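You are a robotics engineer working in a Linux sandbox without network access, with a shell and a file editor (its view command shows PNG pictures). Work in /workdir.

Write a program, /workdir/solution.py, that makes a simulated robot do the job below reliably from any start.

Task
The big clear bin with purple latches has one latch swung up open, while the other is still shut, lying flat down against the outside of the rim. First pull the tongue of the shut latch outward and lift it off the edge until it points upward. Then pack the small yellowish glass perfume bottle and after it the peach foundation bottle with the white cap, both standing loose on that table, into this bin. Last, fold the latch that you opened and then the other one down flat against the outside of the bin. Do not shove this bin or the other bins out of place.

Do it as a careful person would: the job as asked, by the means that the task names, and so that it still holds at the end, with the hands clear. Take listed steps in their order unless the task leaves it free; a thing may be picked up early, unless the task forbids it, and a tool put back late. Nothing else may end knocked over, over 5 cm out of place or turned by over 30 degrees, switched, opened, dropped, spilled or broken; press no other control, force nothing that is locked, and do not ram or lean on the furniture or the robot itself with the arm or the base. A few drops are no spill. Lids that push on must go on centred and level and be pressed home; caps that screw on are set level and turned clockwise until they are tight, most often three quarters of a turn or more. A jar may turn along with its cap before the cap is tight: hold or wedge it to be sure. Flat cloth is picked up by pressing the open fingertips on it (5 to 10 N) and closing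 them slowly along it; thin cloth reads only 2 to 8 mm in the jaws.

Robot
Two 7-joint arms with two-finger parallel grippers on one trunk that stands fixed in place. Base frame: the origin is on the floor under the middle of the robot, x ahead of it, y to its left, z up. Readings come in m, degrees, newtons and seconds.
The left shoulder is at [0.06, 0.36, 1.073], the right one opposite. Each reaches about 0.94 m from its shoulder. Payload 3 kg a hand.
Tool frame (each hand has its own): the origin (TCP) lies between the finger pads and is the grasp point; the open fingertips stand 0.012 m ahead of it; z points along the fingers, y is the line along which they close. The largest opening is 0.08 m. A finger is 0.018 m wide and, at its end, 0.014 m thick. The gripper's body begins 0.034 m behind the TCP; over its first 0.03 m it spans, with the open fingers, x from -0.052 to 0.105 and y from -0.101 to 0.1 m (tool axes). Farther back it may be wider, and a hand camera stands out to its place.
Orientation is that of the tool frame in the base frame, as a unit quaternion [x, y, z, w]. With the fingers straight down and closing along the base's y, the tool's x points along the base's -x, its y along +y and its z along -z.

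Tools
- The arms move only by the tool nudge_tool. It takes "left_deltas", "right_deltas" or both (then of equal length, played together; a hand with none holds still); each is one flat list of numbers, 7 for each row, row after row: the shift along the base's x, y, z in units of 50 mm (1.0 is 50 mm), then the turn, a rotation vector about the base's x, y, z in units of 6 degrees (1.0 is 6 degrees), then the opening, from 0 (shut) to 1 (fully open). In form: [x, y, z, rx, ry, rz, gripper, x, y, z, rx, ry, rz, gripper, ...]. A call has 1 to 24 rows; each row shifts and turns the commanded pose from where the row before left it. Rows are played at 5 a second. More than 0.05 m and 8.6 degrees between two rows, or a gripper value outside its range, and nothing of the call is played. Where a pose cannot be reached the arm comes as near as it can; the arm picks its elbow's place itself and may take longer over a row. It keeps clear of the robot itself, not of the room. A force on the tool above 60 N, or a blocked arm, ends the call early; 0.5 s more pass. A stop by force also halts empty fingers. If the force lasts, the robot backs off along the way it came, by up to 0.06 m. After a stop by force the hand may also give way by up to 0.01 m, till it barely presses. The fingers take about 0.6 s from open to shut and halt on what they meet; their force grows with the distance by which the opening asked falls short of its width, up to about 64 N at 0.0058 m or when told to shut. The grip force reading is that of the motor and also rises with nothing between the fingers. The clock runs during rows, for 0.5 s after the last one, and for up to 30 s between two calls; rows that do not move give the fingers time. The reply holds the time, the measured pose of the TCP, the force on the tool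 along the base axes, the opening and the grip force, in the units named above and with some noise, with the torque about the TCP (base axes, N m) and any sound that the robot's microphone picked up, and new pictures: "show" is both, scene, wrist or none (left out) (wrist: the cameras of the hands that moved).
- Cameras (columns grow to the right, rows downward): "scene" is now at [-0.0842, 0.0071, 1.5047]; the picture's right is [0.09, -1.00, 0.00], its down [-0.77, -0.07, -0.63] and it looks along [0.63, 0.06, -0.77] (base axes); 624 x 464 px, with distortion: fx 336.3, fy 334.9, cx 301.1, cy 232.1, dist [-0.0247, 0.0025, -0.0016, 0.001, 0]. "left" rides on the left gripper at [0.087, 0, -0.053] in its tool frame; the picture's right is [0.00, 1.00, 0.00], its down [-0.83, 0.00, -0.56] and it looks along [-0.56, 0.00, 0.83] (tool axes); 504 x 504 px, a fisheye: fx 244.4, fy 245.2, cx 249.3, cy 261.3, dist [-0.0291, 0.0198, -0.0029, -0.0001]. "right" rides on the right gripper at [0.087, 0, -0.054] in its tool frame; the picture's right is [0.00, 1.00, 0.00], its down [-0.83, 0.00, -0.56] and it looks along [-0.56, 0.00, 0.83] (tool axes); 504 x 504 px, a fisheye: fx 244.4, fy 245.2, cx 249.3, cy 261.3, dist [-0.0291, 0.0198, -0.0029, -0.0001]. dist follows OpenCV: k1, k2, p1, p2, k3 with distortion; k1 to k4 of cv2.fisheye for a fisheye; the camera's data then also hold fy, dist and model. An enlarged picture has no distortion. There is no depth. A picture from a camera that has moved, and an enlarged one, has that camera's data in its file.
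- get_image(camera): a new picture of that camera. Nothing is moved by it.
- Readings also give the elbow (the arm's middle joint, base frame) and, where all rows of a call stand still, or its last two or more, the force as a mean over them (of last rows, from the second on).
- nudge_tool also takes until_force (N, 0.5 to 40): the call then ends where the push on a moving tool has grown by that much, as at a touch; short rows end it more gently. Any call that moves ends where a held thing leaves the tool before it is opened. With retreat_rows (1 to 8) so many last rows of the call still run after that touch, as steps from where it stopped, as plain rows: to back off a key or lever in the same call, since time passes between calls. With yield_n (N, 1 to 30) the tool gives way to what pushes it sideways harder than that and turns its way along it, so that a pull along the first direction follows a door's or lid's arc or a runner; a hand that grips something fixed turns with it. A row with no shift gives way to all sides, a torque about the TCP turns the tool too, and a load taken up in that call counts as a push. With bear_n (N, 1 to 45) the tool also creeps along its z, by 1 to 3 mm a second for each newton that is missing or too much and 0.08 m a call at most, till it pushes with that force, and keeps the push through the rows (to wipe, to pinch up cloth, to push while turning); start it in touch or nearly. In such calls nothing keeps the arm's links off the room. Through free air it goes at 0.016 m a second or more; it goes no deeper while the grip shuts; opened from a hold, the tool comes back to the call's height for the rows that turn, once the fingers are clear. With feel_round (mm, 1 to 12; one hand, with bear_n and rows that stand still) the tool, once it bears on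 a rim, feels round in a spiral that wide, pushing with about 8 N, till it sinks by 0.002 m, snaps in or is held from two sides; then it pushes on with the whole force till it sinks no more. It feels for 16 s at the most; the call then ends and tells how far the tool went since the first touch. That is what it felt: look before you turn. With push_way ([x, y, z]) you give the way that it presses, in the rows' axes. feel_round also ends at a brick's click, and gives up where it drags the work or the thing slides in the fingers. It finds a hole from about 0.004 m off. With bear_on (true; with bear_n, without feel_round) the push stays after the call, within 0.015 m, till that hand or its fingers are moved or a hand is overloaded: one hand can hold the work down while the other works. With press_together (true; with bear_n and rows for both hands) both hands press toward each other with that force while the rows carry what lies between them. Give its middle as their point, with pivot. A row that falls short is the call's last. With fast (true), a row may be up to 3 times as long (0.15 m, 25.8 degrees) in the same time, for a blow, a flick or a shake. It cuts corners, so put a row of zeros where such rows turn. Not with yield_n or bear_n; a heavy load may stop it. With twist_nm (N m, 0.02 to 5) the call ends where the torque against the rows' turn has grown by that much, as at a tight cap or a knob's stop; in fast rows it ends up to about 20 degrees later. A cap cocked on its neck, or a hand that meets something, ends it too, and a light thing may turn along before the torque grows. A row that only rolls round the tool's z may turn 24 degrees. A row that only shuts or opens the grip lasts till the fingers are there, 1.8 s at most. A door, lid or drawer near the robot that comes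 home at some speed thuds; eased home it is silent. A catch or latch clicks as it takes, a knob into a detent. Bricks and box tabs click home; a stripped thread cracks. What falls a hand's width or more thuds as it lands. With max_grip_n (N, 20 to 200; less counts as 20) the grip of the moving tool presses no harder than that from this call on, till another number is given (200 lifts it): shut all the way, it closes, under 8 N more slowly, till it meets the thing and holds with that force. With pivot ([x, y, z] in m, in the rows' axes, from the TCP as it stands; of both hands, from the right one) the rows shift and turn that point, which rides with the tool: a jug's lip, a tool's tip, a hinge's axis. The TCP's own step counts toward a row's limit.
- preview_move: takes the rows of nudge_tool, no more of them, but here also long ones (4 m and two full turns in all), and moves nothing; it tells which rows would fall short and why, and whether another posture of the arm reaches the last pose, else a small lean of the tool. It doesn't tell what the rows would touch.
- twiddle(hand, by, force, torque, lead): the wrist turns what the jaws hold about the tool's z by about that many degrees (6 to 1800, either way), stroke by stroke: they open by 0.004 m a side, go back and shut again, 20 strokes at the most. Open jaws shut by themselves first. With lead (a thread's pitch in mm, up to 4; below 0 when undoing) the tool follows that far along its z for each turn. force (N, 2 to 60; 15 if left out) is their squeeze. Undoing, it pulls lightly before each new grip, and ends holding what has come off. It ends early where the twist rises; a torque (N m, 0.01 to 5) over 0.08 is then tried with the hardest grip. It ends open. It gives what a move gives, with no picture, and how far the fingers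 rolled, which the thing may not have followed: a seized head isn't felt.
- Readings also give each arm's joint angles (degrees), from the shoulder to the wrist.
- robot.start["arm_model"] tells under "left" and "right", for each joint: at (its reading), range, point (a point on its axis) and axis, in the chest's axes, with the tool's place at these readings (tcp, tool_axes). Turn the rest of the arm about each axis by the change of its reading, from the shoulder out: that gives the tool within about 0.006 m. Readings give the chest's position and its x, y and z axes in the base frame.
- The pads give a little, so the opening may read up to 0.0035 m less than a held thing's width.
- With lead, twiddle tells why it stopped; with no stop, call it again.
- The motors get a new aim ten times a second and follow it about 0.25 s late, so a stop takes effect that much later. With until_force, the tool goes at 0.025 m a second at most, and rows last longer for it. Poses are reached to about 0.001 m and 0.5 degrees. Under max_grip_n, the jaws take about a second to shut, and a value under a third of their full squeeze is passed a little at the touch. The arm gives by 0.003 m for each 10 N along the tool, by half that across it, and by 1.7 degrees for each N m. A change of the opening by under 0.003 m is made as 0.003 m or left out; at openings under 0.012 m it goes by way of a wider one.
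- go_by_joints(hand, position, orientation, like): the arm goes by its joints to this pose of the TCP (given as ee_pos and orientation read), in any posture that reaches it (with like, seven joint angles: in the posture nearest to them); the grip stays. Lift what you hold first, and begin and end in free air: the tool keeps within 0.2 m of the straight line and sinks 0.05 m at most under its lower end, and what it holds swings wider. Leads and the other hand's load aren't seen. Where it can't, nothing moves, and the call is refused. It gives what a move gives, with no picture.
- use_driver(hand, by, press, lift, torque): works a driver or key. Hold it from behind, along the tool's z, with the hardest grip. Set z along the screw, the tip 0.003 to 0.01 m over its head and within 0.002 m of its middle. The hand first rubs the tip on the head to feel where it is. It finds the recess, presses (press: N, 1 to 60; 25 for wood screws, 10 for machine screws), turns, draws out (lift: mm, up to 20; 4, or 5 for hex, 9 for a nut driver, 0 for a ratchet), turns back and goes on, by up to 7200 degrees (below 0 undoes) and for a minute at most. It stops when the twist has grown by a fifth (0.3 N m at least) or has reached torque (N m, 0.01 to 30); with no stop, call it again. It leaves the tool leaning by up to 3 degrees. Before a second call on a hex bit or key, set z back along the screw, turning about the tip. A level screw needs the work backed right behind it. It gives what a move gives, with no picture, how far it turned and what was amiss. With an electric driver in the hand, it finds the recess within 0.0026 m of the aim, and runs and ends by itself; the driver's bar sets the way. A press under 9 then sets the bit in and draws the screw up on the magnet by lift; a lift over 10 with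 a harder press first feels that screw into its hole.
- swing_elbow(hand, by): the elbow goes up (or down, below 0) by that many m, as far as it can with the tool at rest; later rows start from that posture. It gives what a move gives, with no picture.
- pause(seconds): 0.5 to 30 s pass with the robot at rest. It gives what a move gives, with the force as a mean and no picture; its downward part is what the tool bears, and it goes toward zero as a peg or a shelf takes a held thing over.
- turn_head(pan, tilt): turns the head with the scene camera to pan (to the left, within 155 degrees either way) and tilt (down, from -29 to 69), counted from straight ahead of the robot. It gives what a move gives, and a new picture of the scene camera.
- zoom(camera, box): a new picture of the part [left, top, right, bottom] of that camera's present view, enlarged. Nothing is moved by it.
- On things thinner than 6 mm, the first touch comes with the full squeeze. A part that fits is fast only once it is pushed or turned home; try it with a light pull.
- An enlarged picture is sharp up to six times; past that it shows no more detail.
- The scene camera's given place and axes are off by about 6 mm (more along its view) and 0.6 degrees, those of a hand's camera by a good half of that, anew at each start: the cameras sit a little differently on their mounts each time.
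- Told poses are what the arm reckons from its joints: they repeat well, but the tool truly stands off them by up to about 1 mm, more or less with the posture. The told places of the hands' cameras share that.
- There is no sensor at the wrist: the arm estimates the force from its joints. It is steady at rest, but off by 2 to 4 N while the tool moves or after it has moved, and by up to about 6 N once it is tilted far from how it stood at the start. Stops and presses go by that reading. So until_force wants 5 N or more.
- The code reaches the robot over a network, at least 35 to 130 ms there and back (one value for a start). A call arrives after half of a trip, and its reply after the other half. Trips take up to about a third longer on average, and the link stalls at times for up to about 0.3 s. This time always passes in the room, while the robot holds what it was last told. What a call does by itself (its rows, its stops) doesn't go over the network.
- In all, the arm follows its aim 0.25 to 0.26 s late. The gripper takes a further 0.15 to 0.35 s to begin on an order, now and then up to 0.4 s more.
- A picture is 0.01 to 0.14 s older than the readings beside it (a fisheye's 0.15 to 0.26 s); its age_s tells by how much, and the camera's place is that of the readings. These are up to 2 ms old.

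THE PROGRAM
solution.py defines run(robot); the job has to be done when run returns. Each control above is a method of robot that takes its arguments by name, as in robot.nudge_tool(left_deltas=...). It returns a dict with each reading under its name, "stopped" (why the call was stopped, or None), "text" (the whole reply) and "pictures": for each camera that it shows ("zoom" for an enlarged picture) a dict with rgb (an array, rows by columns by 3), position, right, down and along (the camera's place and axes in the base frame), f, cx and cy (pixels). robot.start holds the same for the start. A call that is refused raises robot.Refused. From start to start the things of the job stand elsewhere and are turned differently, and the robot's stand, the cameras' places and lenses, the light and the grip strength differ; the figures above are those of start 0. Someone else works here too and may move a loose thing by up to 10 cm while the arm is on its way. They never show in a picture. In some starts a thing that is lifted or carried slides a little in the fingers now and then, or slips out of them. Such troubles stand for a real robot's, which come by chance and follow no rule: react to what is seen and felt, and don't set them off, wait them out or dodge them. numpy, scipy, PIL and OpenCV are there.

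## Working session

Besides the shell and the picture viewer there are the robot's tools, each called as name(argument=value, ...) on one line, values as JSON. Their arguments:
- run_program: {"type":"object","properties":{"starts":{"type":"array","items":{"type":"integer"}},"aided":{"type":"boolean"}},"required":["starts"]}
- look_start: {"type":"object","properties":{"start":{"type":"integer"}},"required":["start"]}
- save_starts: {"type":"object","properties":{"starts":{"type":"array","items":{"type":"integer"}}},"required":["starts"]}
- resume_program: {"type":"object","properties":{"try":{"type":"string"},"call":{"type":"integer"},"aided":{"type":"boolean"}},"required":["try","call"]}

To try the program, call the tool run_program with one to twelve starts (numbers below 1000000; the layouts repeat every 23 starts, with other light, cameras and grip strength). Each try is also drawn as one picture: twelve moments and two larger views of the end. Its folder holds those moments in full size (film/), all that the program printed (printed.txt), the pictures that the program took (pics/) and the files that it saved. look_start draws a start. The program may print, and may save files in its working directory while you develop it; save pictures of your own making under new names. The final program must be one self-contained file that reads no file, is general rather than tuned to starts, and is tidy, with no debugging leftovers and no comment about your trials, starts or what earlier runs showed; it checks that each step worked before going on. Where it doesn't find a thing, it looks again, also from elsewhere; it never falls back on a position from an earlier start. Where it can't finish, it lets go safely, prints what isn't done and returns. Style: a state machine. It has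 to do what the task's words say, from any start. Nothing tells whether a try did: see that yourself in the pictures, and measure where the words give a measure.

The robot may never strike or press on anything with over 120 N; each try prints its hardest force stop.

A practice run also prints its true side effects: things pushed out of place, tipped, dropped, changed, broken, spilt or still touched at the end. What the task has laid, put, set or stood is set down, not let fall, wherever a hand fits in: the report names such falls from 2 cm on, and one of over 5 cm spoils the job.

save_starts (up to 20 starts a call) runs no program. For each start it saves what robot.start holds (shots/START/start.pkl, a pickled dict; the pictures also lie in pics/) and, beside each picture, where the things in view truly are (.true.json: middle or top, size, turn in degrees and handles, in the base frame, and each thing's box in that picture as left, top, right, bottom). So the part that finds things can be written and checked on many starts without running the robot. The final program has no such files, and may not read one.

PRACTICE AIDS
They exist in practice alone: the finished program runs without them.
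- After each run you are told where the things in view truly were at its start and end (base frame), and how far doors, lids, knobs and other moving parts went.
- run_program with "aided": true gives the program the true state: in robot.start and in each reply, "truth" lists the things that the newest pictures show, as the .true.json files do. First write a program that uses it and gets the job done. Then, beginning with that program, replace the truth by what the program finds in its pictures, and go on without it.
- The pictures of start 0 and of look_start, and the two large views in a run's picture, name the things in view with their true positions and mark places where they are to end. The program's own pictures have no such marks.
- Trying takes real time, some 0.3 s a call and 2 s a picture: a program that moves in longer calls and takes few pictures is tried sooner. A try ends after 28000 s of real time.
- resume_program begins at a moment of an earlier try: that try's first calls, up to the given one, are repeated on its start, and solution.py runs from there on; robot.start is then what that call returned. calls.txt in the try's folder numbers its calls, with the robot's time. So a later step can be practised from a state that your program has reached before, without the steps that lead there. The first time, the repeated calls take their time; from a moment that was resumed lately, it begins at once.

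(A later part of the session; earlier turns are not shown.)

View /workdir/runs/096_start741844/film.png

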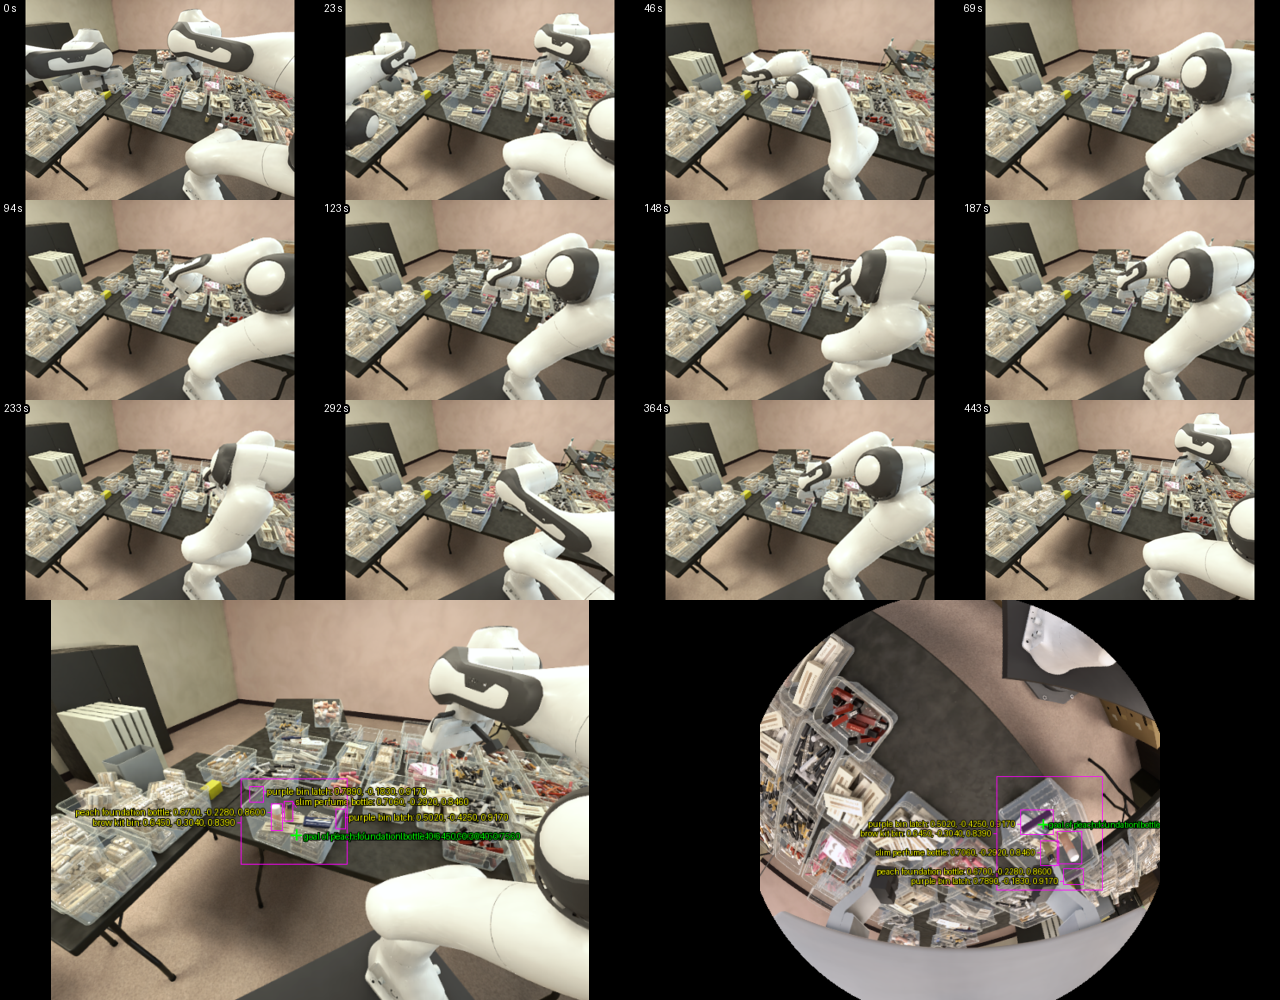

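run_program(starts=[422877,659895,396889,503713,636047,844805,959577,744632,986374,577331,424078,863409])

```text
start 422877: the program ran to its end; ended at 458 s after 349 calls; force stops 0; side effects: none; picture: runs/097_start422877/film.png
truly, at the start (base frame, m): purple bin latch middle [0.603, 0.075, 0.914], turned to 0.0 degrees (shut 0.0, open 180.0); slim perfume bottle middle [0.577, -0.244, 0.791], turned 6.0 degrees; brow kit bin middle [0.639, 0.26, 0.836], turned -11.0 degrees; peach foundation bottle middle [0.652, -0.276, 0.805], turned -170.0 degrees; purple bin latch middle [0.674, 0.444, 0.931], turned to 180.0 degrees (shut 0.0, open 180.0); mascara bag middle [0.571, 0.187, 0.804], turned 76.0 degrees; cream brow kit middle [0.611, 0.331, 0.792], turned 97.0 degrees; navy brow kit middle [0.652, 0.161, 0.828], turned 97.0 degrees; mascara bag middle [0.601, 0.351, 0.768], turned 80.0 degrees; mascara bag middle [0.57, 0.189, 0.768], turned 79.0 degrees; cream brow kit middle [0.679, 0.307, 0.792], turned 100.0 degrees
truly, at the end (base frame, m): purple bin latch middle [0.606, 0.077, 0.914], turned to 0.0 degrees (shut 0.0, open 180.0); slim perfume bottle middle [0.678, 0.311, 0.843], turned 65.0 degrees; brow kit bin middle [0.64, 0.262, 0.836], turned -10.0 degrees; peach foundation bottle middle [0.611, 0.334, 0.857], turned -124.0 degrees; purple bin latch middle [0.674, 0.447, 0.914], turned to 0.0 degrees (shut 0.0, open 180.0); wand concealer bag middle [0.482, 0.813, 0.903], turned -22.0 degrees; wand concealer bag middle [0.446, 0.791, 0.847], turned 2.0 degrees
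truly, parts that move: purple bin latch turns from 0 (shut) to 180 (open) degrees: 0 at the start, 0 to 0 on the way, 0 at the end; purple bin latch turns from 0 (shut) to 180 (open) degrees: 180 at the start, 180 to 180 on the way, 180 at the end; purple bin latch turns from 0 (shut) to 180 (open) degrees: 180 at the start, 180 to 180 on the way, 180 at the end; purple bin latch turns from 0 (shut) to 180 (open) degrees: 0.3 at the start, 0.3 to 0.3 on the way, 0.3 at the end; purple bin latch turns from 0 (shut) to 180 (open) degrees: 22.5 at the start, 22.5 to 122 on the way, 122 at the end; purple bin latch turns from 0 (shut) to 180 (open) degrees: 180 at the start, 10.4 to 180 on the way, 10.4 at the end; purple bin latch turns from 0 (shut) to 180 (open) degrees: 180 at the start, 11.7 to 180 on the way, 11.7 at the end; purple bin latch turns from 0 (shut) to 180 (open) degrees: 180 at the start, 180 to 180 on the way, 180 at the end
Done.

start 659895: the program ran to its end; ended at 577 s after 423 calls; force stops 0; side effects: none; picture: runs/097_start659895/film.png
truly, at the start (base frame, m): purple bin latch middle [0.502, -0.427, 0.917], turned to 0.0 degrees (shut 0.0, open 180.0); slim perfume bottle middle [0.391, -0.733, 0.794], turned -149.0 degrees; brow kit bin middle [0.645, -0.305, 0.839], turned -50.0 degrees; peach foundation bottle middle [0.252, -0.697, 0.808], turned -75.0 degrees; purple bin latch middle [0.789, -0.184, 0.934], turned to 180.0 degrees (shut 0.0, open 180.0); navy brow kit middle [0.593, -0.391, 0.831], turned 58.0 degrees; mascara bag middle [0.547, -0.319, 0.807], turned 37.0 degrees; cream brow kit middle [0.669, -0.233, 0.795], turned 58.0 degrees; mascara bag middle [0.615, -0.401, 0.807], turned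 41.0 degrees
truly, at the end (base frame, m): purple bin latch middle [0.511, -0.42, 0.917], turned to 0.0 degrees (shut 0.0, open 180.0); slim perfume bottle middle [0.714, -0.284, 0.846], turned -79.0 degrees; brow kit bin middle [0.653, -0.297, 0.839], turned -49.0 degrees; peach foundation bottle middle [0.675, -0.224, 0.86], turned -1.0 degrees; purple bin latch middle [0.796, -0.175, 0.917], turned to 0.0 degrees (shut 0.0, open 180.0)
truly, parts that move: purple bin latch turns from 0 (shut) to 180 (open) degrees: 0 at the start, 0 to 0.3 on the way, 0.3 at the end; purple bin latch turns from 0 (shut) to 180 (open) degrees: 180 at the start, 180 to 180 on the way, 180 at the end; purple bin latch turns from 0 (shut) to 180 (open) degrees: 35.9 at the start, 11.4 to 180 on the way, 11.4 at the end; purple bin latch turns from 0 (shut) to 180 (open) degrees: 180 at the start, 180 to 180 on the way, 180 at the end; purple bin latch turns from 0 (shut) to 180 (open) degrees: 11 at the start, 0 to 11 on the way, 0 at the end; purple bin latch turns from 0 (shut) to 180 (open) degrees: 180 at the start, 180 to 180 on the way, 180 at the end; purple bin latch turns from 0 (shut) to 180 (open) degrees: 11.7 at the start, 11.7 to 11.7 on the way, 11.7 at the end; purple bin latch turns from 0 (shut) to 180 (open) degrees: 180 at the start, 180 to 180 on the way, 180 at the end
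Done.

start 396889: the program ran to its end; ended at 423 s after 319 calls; force stops 0; side effects: none; picture: runs/097_start396889/film.png
truly, at the start (base frame, m): purple bin latch middle [0.72, 0.071, 0.918], turned to 0.0 degrees (shut 0.0, open 180.0); slim perfume bottle middle [0.638, 0.015, 0.794], turned -141.0 degrees; brow kit bin middle [0.707, 0.259, 0.839], turned 4.0 degrees; peach foundation bottle middle [0.599, -0.31, 0.808], turned 139.0 degrees; purple bin latch middle [0.693, 0.446, 0.934], turned to 180.0 degrees (shut 0.0, open 180.0)
truly, at the end (base frame, m): purple bin latch middle [0.72, 0.07, 0.918], turned to 0.0 degrees (shut 0.0, open 180.0); slim perfume bottle middle [0.734, 0.315, 0.846], turned 156.0 degrees; brow kit bin middle [0.707, 0.258, 0.839], turned 4.0 degrees; peach foundation bottle middle [0.659, 0.318, 0.86], turned -24.0 degrees; purple bin latch middle [0.693, 0.445, 0.918], turned to 0.0 degrees (shut 0.0, open 180.0); wand concealer bag middle [0.37, 0.737, 0.844], turned 165.0 degrees; wand concealer bag middle [0.409, 0.839, 0.899], turned 0.0 degrees; wand concealer bag middle [0.53, 0.76, 0.906], turned -23.0 degrees; wand concealer bag middle [0.494, 0.739, 0.85], turned 1.0 degrees; lip balm bag middle [0.233, 0.683, 0.796], turned -178.0 degrees; wand concealer bag middle [0.381, 0.862, 0.866], turned 177.0 degrees; wand concealer bag middle [0.271, 0.768, 0.804], turned -49.0 degrees; wand concealer bag middle [0.233, 0.757, 0.801], turned -87.0 degrees
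truly, parts that move: purple bin latch turns from 0 (shut) to 180 (open) degrees: 0 at the start, 0 to 0.1 on the way, 0 at the end; purple bin latch turns from 0 (shut) to 180 (open) degrees: 180 at the start, 10.7 to 180 on the way, 10.7 at the end; purple bin latch turns from 0 (shut) to 180 (open) degrees: 180 at the start, 180 to 180 on the way, 180 at the end; purple bin latch turns from 0 (shut) to 180 (open) degrees: 25.1 at the start, 7.6 to 180 on the way, 7.6 at the end; purple bin latch turns from 0 (shut) to 180 (open) degrees: 0 at the start, 0 to 0 on the way, 0 at the end; purple bin latch turns from 0 (shut) to 180 (open) degrees: 7.7 at the start, -0 to 7.7 on the way, 0 at the end
Done.

start 503713: the program ran to its end; ended at 412 s after 318 calls; force stops 0; side effects: none; picture: runs/097_start503713/film.png
truly, at the start (base frame, m): purple bin latch middle [0.691, 0.099, 0.916], turned to 0.0 degrees (shut 0.0, open 180.0); slim perfume bottle middle [0.718, 0.002, 0.793], turned 134.0 degrees; brow kit bin middle [0.674, 0.286, 0.838], turned 5.0 degrees; peach foundation bottle middle [0.547, -0.059, 0.807], turned 6.0 degrees; purple bin latch middle [0.657, 0.474, 0.933], turned to 180.0 degrees (shut 0.0, open 180.0); wand concealer bag middle [0.449, 0.757, 0.905], turned -19.0 degrees; cream brow kit middle [0.628, 0.347, 0.794], turned 113.0 degrees; wand concealer bag middle [0.414, 0.733, 0.849], turned 4.0 degrees; mascara bag middle [0.612, 0.364, 0.77], turned 96.0 degrees
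truly, at the end (base frame, m): purple bin latch middle [0.693, 0.099, 0.916], turned to 0.0 degrees (shut 0.0, open 180.0); slim perfume bottle middle [0.699, 0.342, 0.845], turned 56.0 degrees; brow kit bin middle [0.674, 0.286, 0.838], turned 6.0 degrees; peach foundation bottle middle [0.624, 0.347, 0.859], turned 44.0 degrees; purple bin latch middle [0.656, 0.473, 0.916], turned to 0.0 degrees (shut 0.0, open 180.0); wand concealer bag middle [0.449, 0.757, 0.905], turned -19.0 degrees; wand concealer bag middle [0.323, 0.828, 0.898], turned 4.0 degrees; wand concealer bag middle [0.29, 0.724, 0.843], turned 168.0 degrees; wand concealer bag middle [0.414, 0.733, 0.849], turned 4.0 degrees; wand concealer bag middle [0.293, 0.849, 0.864], turned 180.0 degrees; wand concealer bag middle [0.442, 0.851, 0.888], turned -145.0 degrees; wand concealer bag middle [0.026, 0.757, 0.917], turned 19.0 degrees; lip balm bag middle [0.389, 0.739, 0.811], turned 100.0 degrees
truly, parts that move: purple bin latch turns from 0 (shut) to 180 (open) degrees: 0 at the start, 0 to 0 on the way, -0 at the end; purple bin latch turns from 0 (shut) to 180 (open) degrees: 180 at the start, 180 to 180 on the way, 180 at the end; purple bin latch turns from 0 (shut) to 180 (open) degrees: 0.1 at the start, 0.1 to 0.1 on the way, 0.1 at the end; purple bin latch turns from 0 (shut) to 180 (open) degrees: 30.9 at the start, 13 to 180 on the way, 13 at the end; purple bin latch turns from 0 (shut) to 180 (open) degrees: 180 at the start, 180 to 180 on the way, 180 at the end; purple bin latch turns from 0 (shut) to 180 (open) degrees: 11.1 at the start, -0 to 11.1 on the way, -0 at the end; purple bin latch turns from 0 (shut) to 180 (open) degrees: 180 at the start, 180 to 180 on the way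, 180 at the end; purple bin latch turns from 0 (shut) to 180 (open) degrees: 0 at the start, 0 to 0 on the way, 0 at the end
Done.

start 636047: the program ran to its end; ended at 533 s after 381 calls; force stops 0; side effects: none; picture: runs/097_start636047/film.png
truly, at the start (base frame, m): purple bin latch middle [0.726, 0.125, 0.91], turned to 0.0 degrees (shut 0.0, open 180.0); slim perfume bottle middle [0.792, -0.26, 0.786], turned -115.0 degrees; brow kit bin middle [0.71, 0.313, 0.831], turned 5.0 degrees; peach foundation bottle middle [0.833, -0.167, 0.8], turned 17.0 degrees; purple bin latch middle [0.694, 0.5, 0.927], turned to 180.0 degrees (shut 0.0, open 180.0); mascara bag middle [0.664, 0.225, 0.799], turned 92.0 degrees; cream brow kit middle [0.664, 0.374, 0.787], turned 112.0 degrees; mascara bag middle [0.663, 0.226, 0.763], turned 94.0 degrees; mascara bag middle [0.649, 0.391, 0.763], turned 96.0 degrees; navy brow kit middle [0.749, 0.221, 0.823], turned 113.0 degrees
truly, at the end (base frame, m): purple bin latch middle [0.723, 0.131, 0.91], turned to 0.0 degrees (shut 0.0, open 180.0); slim perfume bottle middle [0.732, 0.374, 0.838], turned 41.0 degrees; brow kit bin middle [0.708, 0.318, 0.831], turned 5.0 degrees; peach foundation bottle middle [0.663, 0.381, 0.852], turned 60.0 degrees; purple bin latch middle [0.693, 0.505, 0.91], turned to 0.0 degrees (shut 0.0, open 180.0); wand concealer bag middle [0.065, 0.787, 0.911], turned 18.0 degrees
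truly, parts that move: purple bin latch turns from 0 (shut) to 180 (open) degrees: 0 at the start, 0 to 0 on the way, 0 at the end; purple bin latch turns from 0 (shut) to 180 (open) degrees: 180 at the start, 180 to 180 on the way, 180 at the end; purple bin latch turns from 0 (shut) to 180 (open) degrees: 0 at the start, 0 to 0 on the way, 0 at the end; purple bin latch turns from 0 (shut) to 180 (open) degrees: 180 at the start, 180 to 180 on the way, 180 at the end; purple bin latch turns from 0 (shut) to 180 (open) degrees: 0.4 at the start, 0.4 to 0.4 on the way, 0.4 at the end; purple bin latch turns from 0 (shut) to 180 (open) degrees: 15.5 at the start, 0 to 121.8 on the way, 0 at the end; purple bin latch turns from 0 (shut) to 180 (open) degrees: 180 at the start, 180 to 180 on the way, 180 at the end; purple bin latch turns from 0 (shut) to 180 (open) degrees: 180 at the start, 180 to 180 on the way, 180 at the end
Done.

start 844805: the program ran to its end; ended at 817 s after 580 calls; force stops 0; side effects: none; picture: runs/097_start844805/film.png
truly, at the start (base frame, m): purple bin latch middle [0.654, 0.014, 0.911], turned to 0.0 degrees (shut 0.0, open 180.0); slim perfume bottle middle [0.564, -0.407, 0.787], turned -80.0 degrees; brow kit bin middle [0.67, 0.201, 0.832], turned -5.0 degrees; peach foundation bottle middle [0.765, -0.323, 0.801], turned -171.0 degrees; purple bin latch middle [0.685, 0.389, 0.928], turned to 180.0 degrees (shut 0.0, open 180.0)
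truly, at the end (base frame, m): purple bin latch middle [0.654, 0.015, 0.911], turned to 0.0 degrees (shut 0.0, open 180.0); slim perfume bottle middle [0.703, 0.256, 0.839], turned -39.0 degrees; brow kit bin middle [0.669, 0.203, 0.832], turned -5.0 degrees; peach foundation bottle middle [0.633, 0.267, 0.853], turned 49.0 degrees; purple bin latch middle [0.685, 0.39, 0.911], turned to 0.0 degrees (shut 0.0, open 180.0); wand concealer bag middle [0.165, 0.755, 0.876], turned 101.0 degrees; wand concealer bag middle [0.474, 0.784, 0.893], turned -5.0 degrees; wand concealer bag middle [0.426, 0.686, 0.837], turned 160.0 degrees; wand concealer bag middle [0.231, 0.758, 0.839], turned 9.0 degrees; lip balm bag middle [0.286, 0.644, 0.79], turned 177.0 degrees; wand concealer bag middle [0.448, 0.809, 0.859], turned 172.0 degrees; wand concealer bag middle [0.331, 0.725, 0.797], turned -54.0 degrees; wand concealer bag middle [0.588, 0.695, 0.9], turned -27.0 degrees; wand concealer bag middle [0.292, 0.718, 0.794], turned -92.0 degrees; wand concealer bag middle [0.151, 0.778, 0.84], turned 174.0 degrees; lip balm bag middle [0.219, 0.662, 0.791], turned -54.0 degrees
truly, parts that move: purple bin latch turns from 0 (shut) to 180 (open) degrees: 0 at the start, 0 to 24.4 on the way, 24.4 at the end; purple bin latch turns from 0 (shut) to 180 (open) degrees: 180 at the start, 180 to 180 on the way, 180 at the end; purple bin latch turns from 0 (shut) to 180 (open) degrees: 122.8 at the start, 0 to 180 on the way, 0 at the end; purple bin latch turns from 0 (shut) to 180 (open) degrees: 180 at the start, -0 to 180 on the way, 0 at the end; purple bin latch turns from 0 (shut) to 180 (open) degrees: 4.7 at the start, -0 to 4.7 on the way, 0 at the end
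STOW: the foundation bottle is not in the fingers
SET_ASIDE: the foundation bottle is not in the fingers
Done.

start 959577: the program ran to its end; ended at 461 s after 346 calls; force stops 0; side effects: none; picture: runs/097_start959577/film.png
truly, at the start (base frame, m): purple bin latch middle [0.728, 0.08, 0.906], turned to 0.0 degrees (shut 0.0, open 180.0); slim perfume bottle middle [0.647, -0.033, 0.782], turned -28.0 degrees; brow kit bin middle [0.735, 0.268, 0.827], turned -2.0 degrees; peach foundation bottle middle [0.645, -0.298, 0.796], turned 135.0 degrees; purple bin latch middle [0.743, 0.455, 0.923], turned to 180.0 degrees (shut 0.0, open 180.0)
truly, at the end (base frame, m): purple bin latch middle [0.728, 0.084, 0.906], turned to 0.0 degrees (shut 0.0, open 180.0); slim perfume bottle middle [0.768, 0.324, 0.834], turned 0.0 degrees; brow kit bin middle [0.735, 0.272, 0.827], turned -2.0 degrees; peach foundation bottle middle [0.696, 0.336, 0.848], turned -168.0 degrees; purple bin latch middle [0.742, 0.459, 0.906], turned to 0.0 degrees (shut 0.0, open 180.0); wand concealer bag middle [0.15, 0.817, 0.871], turned 102.0 degrees; wand concealer bag middle [0.216, 0.821, 0.834], turned 10.0 degrees
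truly, parts that move: purple bin latch turns from 0 (shut) to 180 (open) degrees: 0 at the start, 0 to 0.2 on the way, 0.2 at the end; purple bin latch turns from 0 (shut) to 180 (open) degrees: 180 at the start, 180 to 180 on the way, 180 at the end; purple bin latch turns from 0 (shut) to 180 (open) degrees: 180 at the start, 180 to 180 on the way, 180 at the end; purple bin latch turns from 0 (shut) to 180 (open) degrees: 30.3 at the start, 11.5 to 180 on the way, 11.5 at the end; purple bin latch turns from 0 (shut) to 180 (open) degrees: 180 at the start, 180 to 180 on the way, 180 at the end; purple bin latch turns from 0 (shut) to 180 (open) degrees: 11 at the start, -0 to 11 on the way, 0 at the end; purple bin latch turns from 0 (shut) to 180 (open) degrees: 180 at the start, 12.5 to 180 on the way, 12.5 at the end; purple bin latch turns from 0 (shut) to 180 (open) degrees: 0 at the start, 0 to 0 on the way, 0 at the end
Done.

start 744632: the program ran to its end; ended at 842 s after 589 calls; force stops 0; side effects: none; picture: runs/097_start744632/film.png
truly, at the start (base frame, m): purple bin latch middle [0.689, 0.168, 0.905], turned to 0.0 degrees (shut 0.0, open 180.0); slim perfume bottle middle [0.75, -0.004, 0.781], turned -151.0 degrees; brow kit bin middle [0.671, 0.355, 0.826], turned 5.0 degrees; peach foundation bottle middle [0.652, -0.246, 0.795], turned 114.0 degrees; purple bin latch middle [0.654, 0.543, 0.922], turned to 180.0 degrees (shut 0.0, open 180.0); cream brow kit middle [0.625, 0.416, 0.782], turned 113.0 degrees; mascara bag middle [0.609, 0.433, 0.758], turned 96.0 degrees; cream brow kit middle [0.696, 0.412, 0.782], turned 116.0 degrees; mascara bag middle [0.626, 0.267, 0.794], turned 92.0 degrees; white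 brow kit middle [0.905, 0.011, 0.802], turned 104.0 degrees; navy brow kit middle [0.711, 0.264, 0.818], turned 113.0 degrees; cream brow kit middle [0.899, 0.016, 0.784], turned -88.0 degrees; wand concealer bag middle [0.445, 0.825, 0.893], turned -19.0 degrees; white brow kit middle [0.947, 0.02, 0.823], turned 75.0 degrees; mascara bag middle [0.718, 0.444, 0.758], turned 96.0 degrees
truly, at the end (base frame, m): purple bin latch middle [0.688, 0.17, 0.905], turned to 0.0 degrees (shut 0.0, open 180.0); slim perfume bottle middle [0.692, 0.413, 0.833], turned -88.0 degrees; brow kit bin middle [0.67, 0.357, 0.826], turned 5.0 degrees; peach foundation bottle middle [0.624, 0.42, 0.847], turned 109.0 degrees; purple bin latch middle [0.653, 0.544, 0.905], turned to 0.0 degrees (shut 0.0, open 180.0); wand concealer bag middle [0.445, 0.825, 0.893], turned -19.0 degrees; wand concealer bag middle [0.286, 0.792, 0.831], turned 169.0 degrees; wand concealer bag middle [0.319, 0.896, 0.887], turned 4.0 degrees; wand concealer bag middle [0.41, 0.802, 0.838], turned 5.0 degrees
truly, parts that move: purple bin latch turns from 0 (shut) to 180 (open) degrees: 0 at the start, 0 to 0 on the way, 0 at the end; purple bin latch turns from 0 (shut) to 180 (open) degrees: 180 at the start, 180 to 180 on the way, 180 at the end; purple bin latch turns from 0 (shut) to 180 (open) degrees: 0.2 at the start, 0.2 to 0.2 on the way, 0.2 at the end; purple bin latch turns from 0 (shut) to 180 (open) degrees: 14 at the start, 14 to 14 on the way, 14 at the end; purple bin latch turns from 0 (shut) to 180 (open) degrees: 180 at the start, 0 to 180 on the way, 0 at the end; purple bin latch turns from 0 (shut) to 180 (open) degrees: 11.4 at the start, 0 to 118.6 on the way, 0 at the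 end; purple bin latch turns from 0 (shut) to 180 (open) degrees: 180 at the start, 10.8 to 180 on the way, 10.8 at the end; purple bin latch turns from 0 (shut) to 180 (open) degrees: 180 at the start, 13.9 to 180 on the way, 13.9 at the end
STOW: the foundation bottle is not in the fingers
STOW: the foundation bottle is not in the fingers
Done.

start 986374: the program ran to its end; ended at 539 s after 390 calls; force stops 0; side effects: none; picture: runs/097_start986374/film.png
truly, at the start (base frame, m): purple bin latch middle [0.64, 0.071, 0.909], turned to 0.0 degrees (shut 0.0, open 180.0); slim perfume bottle middle [0.646, -0.31, 0.786], turned 153.0 degrees; brow kit bin middle [0.668, 0.257, 0.831], turned -8.0 degrees; peach foundation bottle middle [0.806, -0.096, 0.8], turned -9.0 degrees; purple bin latch middle [0.695, 0.443, 0.926], turned to 180.0 degrees (shut 0.0, open 180.0); cream brow kit middle [0.637, 0.327, 0.787], turned 99.0 degrees; mascara bag middle [0.626, 0.347, 0.763], turned 82.0 degrees; cream brow kit middle [0.706, 0.306, 0.787], turned 103.0 degrees; mascara bag middle [0.603, 0.182, 0.799], turned 79.0 degrees; navy brow kit middle [0.685, 0.159, 0.823], turned 100.0 degrees; wand concealer bag middle [0.571, 0.719, 0.898], turned -26.0 degrees; mascara bag middle [0.734, 0.332, 0.763], turned 82.0 degrees; mascara bag middle [0.708, 0.165, 0.799], turned 82.0 degrees; mascara bag middle [0.602, 0.184, 0.763], turned 81.0 degrees; wand concealer bag middle [0.534, 0.7, 0.842], turned -3.0 degrees; silver mascara middle [0.916, 0.39, 0.861], turned 17.0 degrees
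truly, at the end (base frame, m): purple bin latch middle [0.641, 0.077, 0.909], turned to 0.0 degrees (shut 0.0, open 180.0); slim perfume bottle middle [0.709, 0.311, 0.838], turned 177.0 degrees; brow kit bin middle [0.669, 0.263, 0.831], turned -8.0 degrees; peach foundation bottle middle [0.641, 0.334, 0.852], turned 164.0 degrees; purple bin latch middle [0.696, 0.449, 0.909], turned to 0.0 degrees (shut 0.0, open 180.0); wand concealer bag middle [0.152, 0.774, 0.91], turned 11.0 degrees; wand concealer bag middle [0.147, 0.771, 0.874], turned 102.0 degrees; wand concealer bag middle [0.455, 0.805, 0.891], turned -4.0 degrees; wand concealer bag middle [0.409, 0.707, 0.836], turned 162.0 degrees; wand concealer bag middle [0.214, 0.776, 0.837], turned 10.0 degrees; wand concealer bag middle [0.571, 0.719, 0.898], turned -26.0 degrees; lip balm bag middle [0.27, 0.663, 0.788], turned 178.0 degrees; wand concealer bag middle [0.429, 0.83, 0.857], turned 173.0 degrees; wand concealer bag middle [0.314, 0.744, 0.796], turned -52.0 degrees; wand concealer bag middle [0.274, 0.736, 0.793], turned -91.0 degrees
truly, parts that move: purple bin latch turns from 0 (shut) to 180 (open) degrees: 0 at the start, 0 to 0 on the way, 0 at the end; purple bin latch turns from 0 (shut) to 180 (open) degrees: 180 at the start, 180 to 180 on the way, 180 at the end; purple bin latch turns from 0 (shut) to 180 (open) degrees: 0 at the start, 0 to 0 on the way, 0 at the end; purple bin latch turns from 0 (shut) to 180 (open) degrees: 180 at the start, 180 to 180 on the way, 180 at the end; purple bin latch turns from 0 (shut) to 180 (open) degrees: 1.2 at the start, 1.2 to 1.2 on the way, 1.2 at the end; purple bin latch turns from 0 (shut) to 180 (open) degrees: 180 at the start,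 180 to 180 on the way, 180 at the end; purple bin latch turns from 0 (shut) to 180 (open) degrees: 25.2 at the start, 25.2 to 127 on the way, 127 at the end; purple bin latch turns from 0 (shut) to 180 (open) degrees: 180 at the start, 180 to 180 on the way, 180 at the end
SET_ASIDE: the foundation bottle is not in the fingers
Done.

start 577331: the program ran to its end; ended at 473 s after 346 calls; force stops 0; side effects: none; picture: runs/097_start577331/film.png
truly, at the start (base frame, m): purple bin latch middle [0.708, 0.112, 0.906], turned to 0.0 degrees (shut 0.0, open 180.0); slim perfume bottle middle [0.602, -0.368, 0.783], turned 113.0 degrees; brow kit bin middle [0.652, 0.292, 0.828], turned 17.0 degrees; peach foundation bottle middle [0.74, -0.066, 0.797], turned 122.0 degrees; purple bin latch middle [0.597, 0.471, 0.923], turned to 180.0 degrees (shut 0.0, open 180.0); cream brow kit middle [0.595, 0.342, 0.784], turned 125.0 degrees; mascara bag middle [0.576, 0.355, 0.76], turned 108.0 degrees; cream brow kit middle [0.666, 0.352, 0.784], turned 128.0 degrees; mascara bag middle [0.627, 0.196, 0.796], turned 104.0 degrees; navy brow kit middle [0.71, 0.21, 0.82], turned 125.0 degrees; mascara bag middle [0.68, 0.388, 0.76], turned 108.0 degrees
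truly, at the end (base frame, m): purple bin latch middle [0.708, 0.112, 0.906], turned to 0.0 degrees (shut 0.0, open 180.0); slim perfume bottle middle [0.664, 0.352, 0.835], turned -59.0 degrees; brow kit bin middle [0.652, 0.292, 0.828], turned 17.0 degrees; peach foundation bottle middle [0.596, 0.338, 0.849], turned -58.0 degrees; purple bin latch middle [0.597, 0.471, 0.906], turned to 0.0 degrees (shut 0.0, open 180.0); wand concealer bag middle [0.487, 0.764, 0.895], turned -20.0 degrees; wand concealer bag middle [0.362, 0.838, 0.888], turned 2.0 degrees; wand concealer bag middle [0.327, 0.734, 0.832], turned 167.0 degrees; wand concealer bag middle [0.064, 0.774, 0.907], turned 17.0 degrees; wand concealer bag middle [0.451, 0.742, 0.839], turned 3.0 degrees; wand concealer bag middle [0.333, 0.86, 0.854], turned 179.0 degrees
truly, parts that move: purple bin latch turns from 0 (shut) to 180 (open) degrees: 0 at the start, 0 to 0 on the way, 0 at the end; purple bin latch turns from 0 (shut) to 180 (open) degrees: 180 at the start, -0 to 180 on the way, 0 at the end; purple bin latch turns from 0 (shut) to 180 (open) degrees: 0 at the start, 0 to 0 on the way, 0 at the end; purple bin latch turns from 0 (shut) to 180 (open) degrees: 180 at the start, 11 to 180 on the way, 11 at the end; purple bin latch turns from 0 (shut) to 180 (open) degrees: 0.1 at the start, 0 to 15.9 on the way, 0 at the end; purple bin latch turns from 0 (shut) to 180 (open) degrees: 180 at the start, 11.1 to 180 on the way, 11.1 at the end; purple bin latch turns from 0 (shut) to 180 (open) degrees: 119.9 at the start, -0 to 180 on the way, 0 at the end; purple bin latch turns from 0 (shut) to 180 (open) degrees: 180 at the start, 15.9 to 180 on the way, 15.9 at the end
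Done.

start 424078: the program ran to its end; ended at 452 s after 344 calls; force stops 0; side effects: none; picture: runs/097_start424078/film.png
truly, at the start (base frame, m): purple bin latch middle [0.706, 0.111, 0.9], turned to 0.0 degrees (shut 0.0, open 180.0); slim perfume bottle middle [0.725, -0.099, 0.777], turned -75.0 degrees; brow kit bin middle [0.685, 0.298, 0.822], turned 6.0 degrees; peach foundation bottle middle [0.775, -0.224, 0.791], turned 75.0 degrees; purple bin latch middle [0.665, 0.485, 0.917], turned to 180.0 degrees (shut 0.0, open 180.0); cream brow kit middle [0.638, 0.358, 0.778], turned 114.0 degrees; mascara bag middle [0.622, 0.374, 0.754], turned 97.0 degrees; cream brow kit middle [0.71, 0.355, 0.778], turned 117.0 degrees; silver mascara middle [0.84, 0.489, 0.852], turned 26.0 degrees; mascara bag middle [0.642, 0.209, 0.79], turned 93.0 degrees; wand concealer bag middle [0.451, 0.764, 0.889], turned -18.0 degrees; navy brow kit middle [0.727, 0.207, 0.814], turned 114.0 degrees; mascara bag middle [0.73, 0.387, 0.754], turned 97.0 degrees
truly, at the end (base frame, m): purple bin latch middle [0.706, 0.111, 0.9], turned to 0.0 degrees (shut 0.0, open 180.0); slim perfume bottle middle [0.708, 0.355, 0.829], turned -10.0 degrees; brow kit bin middle [0.685, 0.297, 0.822], turned 6.0 degrees; peach foundation bottle middle [0.641, 0.356, 0.843], turned 123.0 degrees; purple bin latch middle [0.665, 0.484, 0.9], turned to 0.0 degrees (shut 0.0, open 180.0); wand concealer bag middle [0.028, 0.755, 0.901], turned 20.0 degrees
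truly, parts that move: purple bin latch turns from 0 (shut) to 180 (open) degrees: 0 at the start, 0 to 0 on the way, 0 at the end; purple bin latch turns from 0 (shut) to 180 (open) degrees: 180 at the start, 11.6 to 180 on the way, 11.6 at the end; purple bin latch turns from 0 (shut) to 180 (open) degrees: 0 at the start, 0 to 0 on the way, 0 at the end; purple bin latch turns from 0 (shut) to 180 (open) degrees: 180 at the start, 180 to 180 on the way, 180 at the end; purple bin latch turns from 0 (shut) to 180 (open) degrees: 0.2 at the start, 0.2 to 0.2 on the way, 0.2 at the end; purple bin latch turns from 0 (shut) to 180 (open) degrees: 180 at the start, 180 to 180 on the way, 180 at the end; purple bin latch turns from 0 (shut) to 180 (open) degrees: 30.8 at the start, 30.8 to 119.8 on the way, 119.8 at the end; purple bin latch turns from 0 (shut) to 180 (open) degrees: 180 at the start, 180 to 180 on the way, 180 at the end
Done.

start 863409: the program ran to its end; ended at 529 s after 403 calls; force stops 0; side effects: none; picture: runs/097_start863409/film.png
truly, at the start (base frame, m): purple bin latch middle [0.757, 0.0, 0.915], turned to 0.0 degrees (shut 0.0, open 180.0); slim perfume bottle middle [0.621, -0.497, 0.792], turned 75.0 degrees; brow kit bin middle [0.768, 0.187, 0.837], turned -4.0 degrees; peach foundation bottle middle [0.719, -0.408, 0.806], turned -81.0 degrees; purple bin latch middle [0.78, 0.375, 0.932], turned to 180.0 degrees (shut 0.0, open 180.0); cream brow kit middle [0.732, 0.254, 0.793], turned 104.0 degrees; mascara bag middle [0.71, 0.107, 0.805], turned 83.0 degrees; mascara bag middle [0.719, 0.274, 0.769], turned 87.0 degrees; mascara bag middle [0.709, 0.109, 0.769], turned 86.0 degrees; cream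 brow kit middle [0.802, 0.24, 0.793], turned 108.0 degrees
truly, at the end (base frame, m): purple bin latch middle [0.758, 0.004, 0.915], turned to 0.0 degrees (shut 0.0, open 180.0); slim perfume bottle middle [0.802, 0.244, 0.844], turned 76.0 degrees; brow kit bin middle [0.77, 0.191, 0.837], turned -4.0 degrees; peach foundation bottle middle [0.732, 0.256, 0.858], turned -54.0 degrees; purple bin latch middle [0.781, 0.379, 0.915], turned to 0.0 degrees (shut 0.0, open 180.0); wand concealer bag middle [0.261, 0.752, 0.843], turned 9.0 degrees; wand concealer bag middle [0.504, 0.776, 0.897], turned -5.0 degrees; wand concealer bag middle [0.455, 0.678, 0.841], turned 159.0 degrees; lip balm bag middle [0.315, 0.637, 0.794], turned 177.0 degrees; lip balm bag middle [0.248, 0.656, 0.796], turned -53.0 degrees; wand concealer bag middle [0.321, 0.711, 0.799], turned -92.0 degrees; wand concealer bag middle [0.36, 0.718, 0.802], turned -53.0 degrees; wand concealer bag middle [0.478, 0.801, 0.863], turned 171.0 degrees; bagged bin middle [0.244, 0.716, 0.804], turned -4.0 degrees
truly, parts that move: purple bin latch turns from 0 (shut) to 180 (open) degrees: 0 at the start, 0 to 0 on the way, 0 at the end; purple bin latch turns from 0 (shut) to 180 (open) degrees: 180 at the start, 180 to 180 on the way, 180 at the end; purple bin latch turns from 0 (shut) to 180 (open) degrees: 0 at the start, 0 to 0.2 on the way, 0.2 at the end; purple bin latch turns from 0 (shut) to 180 (open) degrees: 180 at the start, 180 to 180 on the way, 180 at the end; purple bin latch turns from 0 (shut) to 180 (open) degrees: 26.2 at the start, 26.2 to 123.7 on the way, 123.7 at the end; purple bin latch turns from 0 (shut) to 180 (open) degrees: 180 at the start, 180 to 180 on the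 way, 180 at the end; purple bin latch turns from 0 (shut) to 180 (open) degrees: 180 at the start, -0 to 180 on the way, 0 at the end; purple bin latch turns from 0 (shut) to 180 (open) degrees: 180 at the start, -0 to 180 on the way, 0 at the end
PICK: the right hand did not get through: stopped in row 9 (right hand): the force on the tool changed by as much as was asked; the commanded pose now lies on the row's line, as far along as the tool got
Done.
```

```bash
cd /workdir && cmp solution.py solution_clean_v12.py && cmp solution.py runs/097_start863409/solution.py && python3 lint.py && grep -c "not in the fingers" runs/09[267]_start*/printed.txt | grep -v ":0" && grep -l "^Done" runs/09[267]_start*/printed.txt | wc -l
```

```text
1898 lines
runs/092_start137062/printed.txt:3
runs/092_start240185/printed.txt:1
runs/092_start555902/printed.txt:2
runs/096_start207790/printed.txt:1
runs/096_start741844/printed.txt:1
runs/097_start744632/printed.txt:2
runs/097_start844805/printed.txt:2
runs/097_start986374/printed.txt:1
36
```

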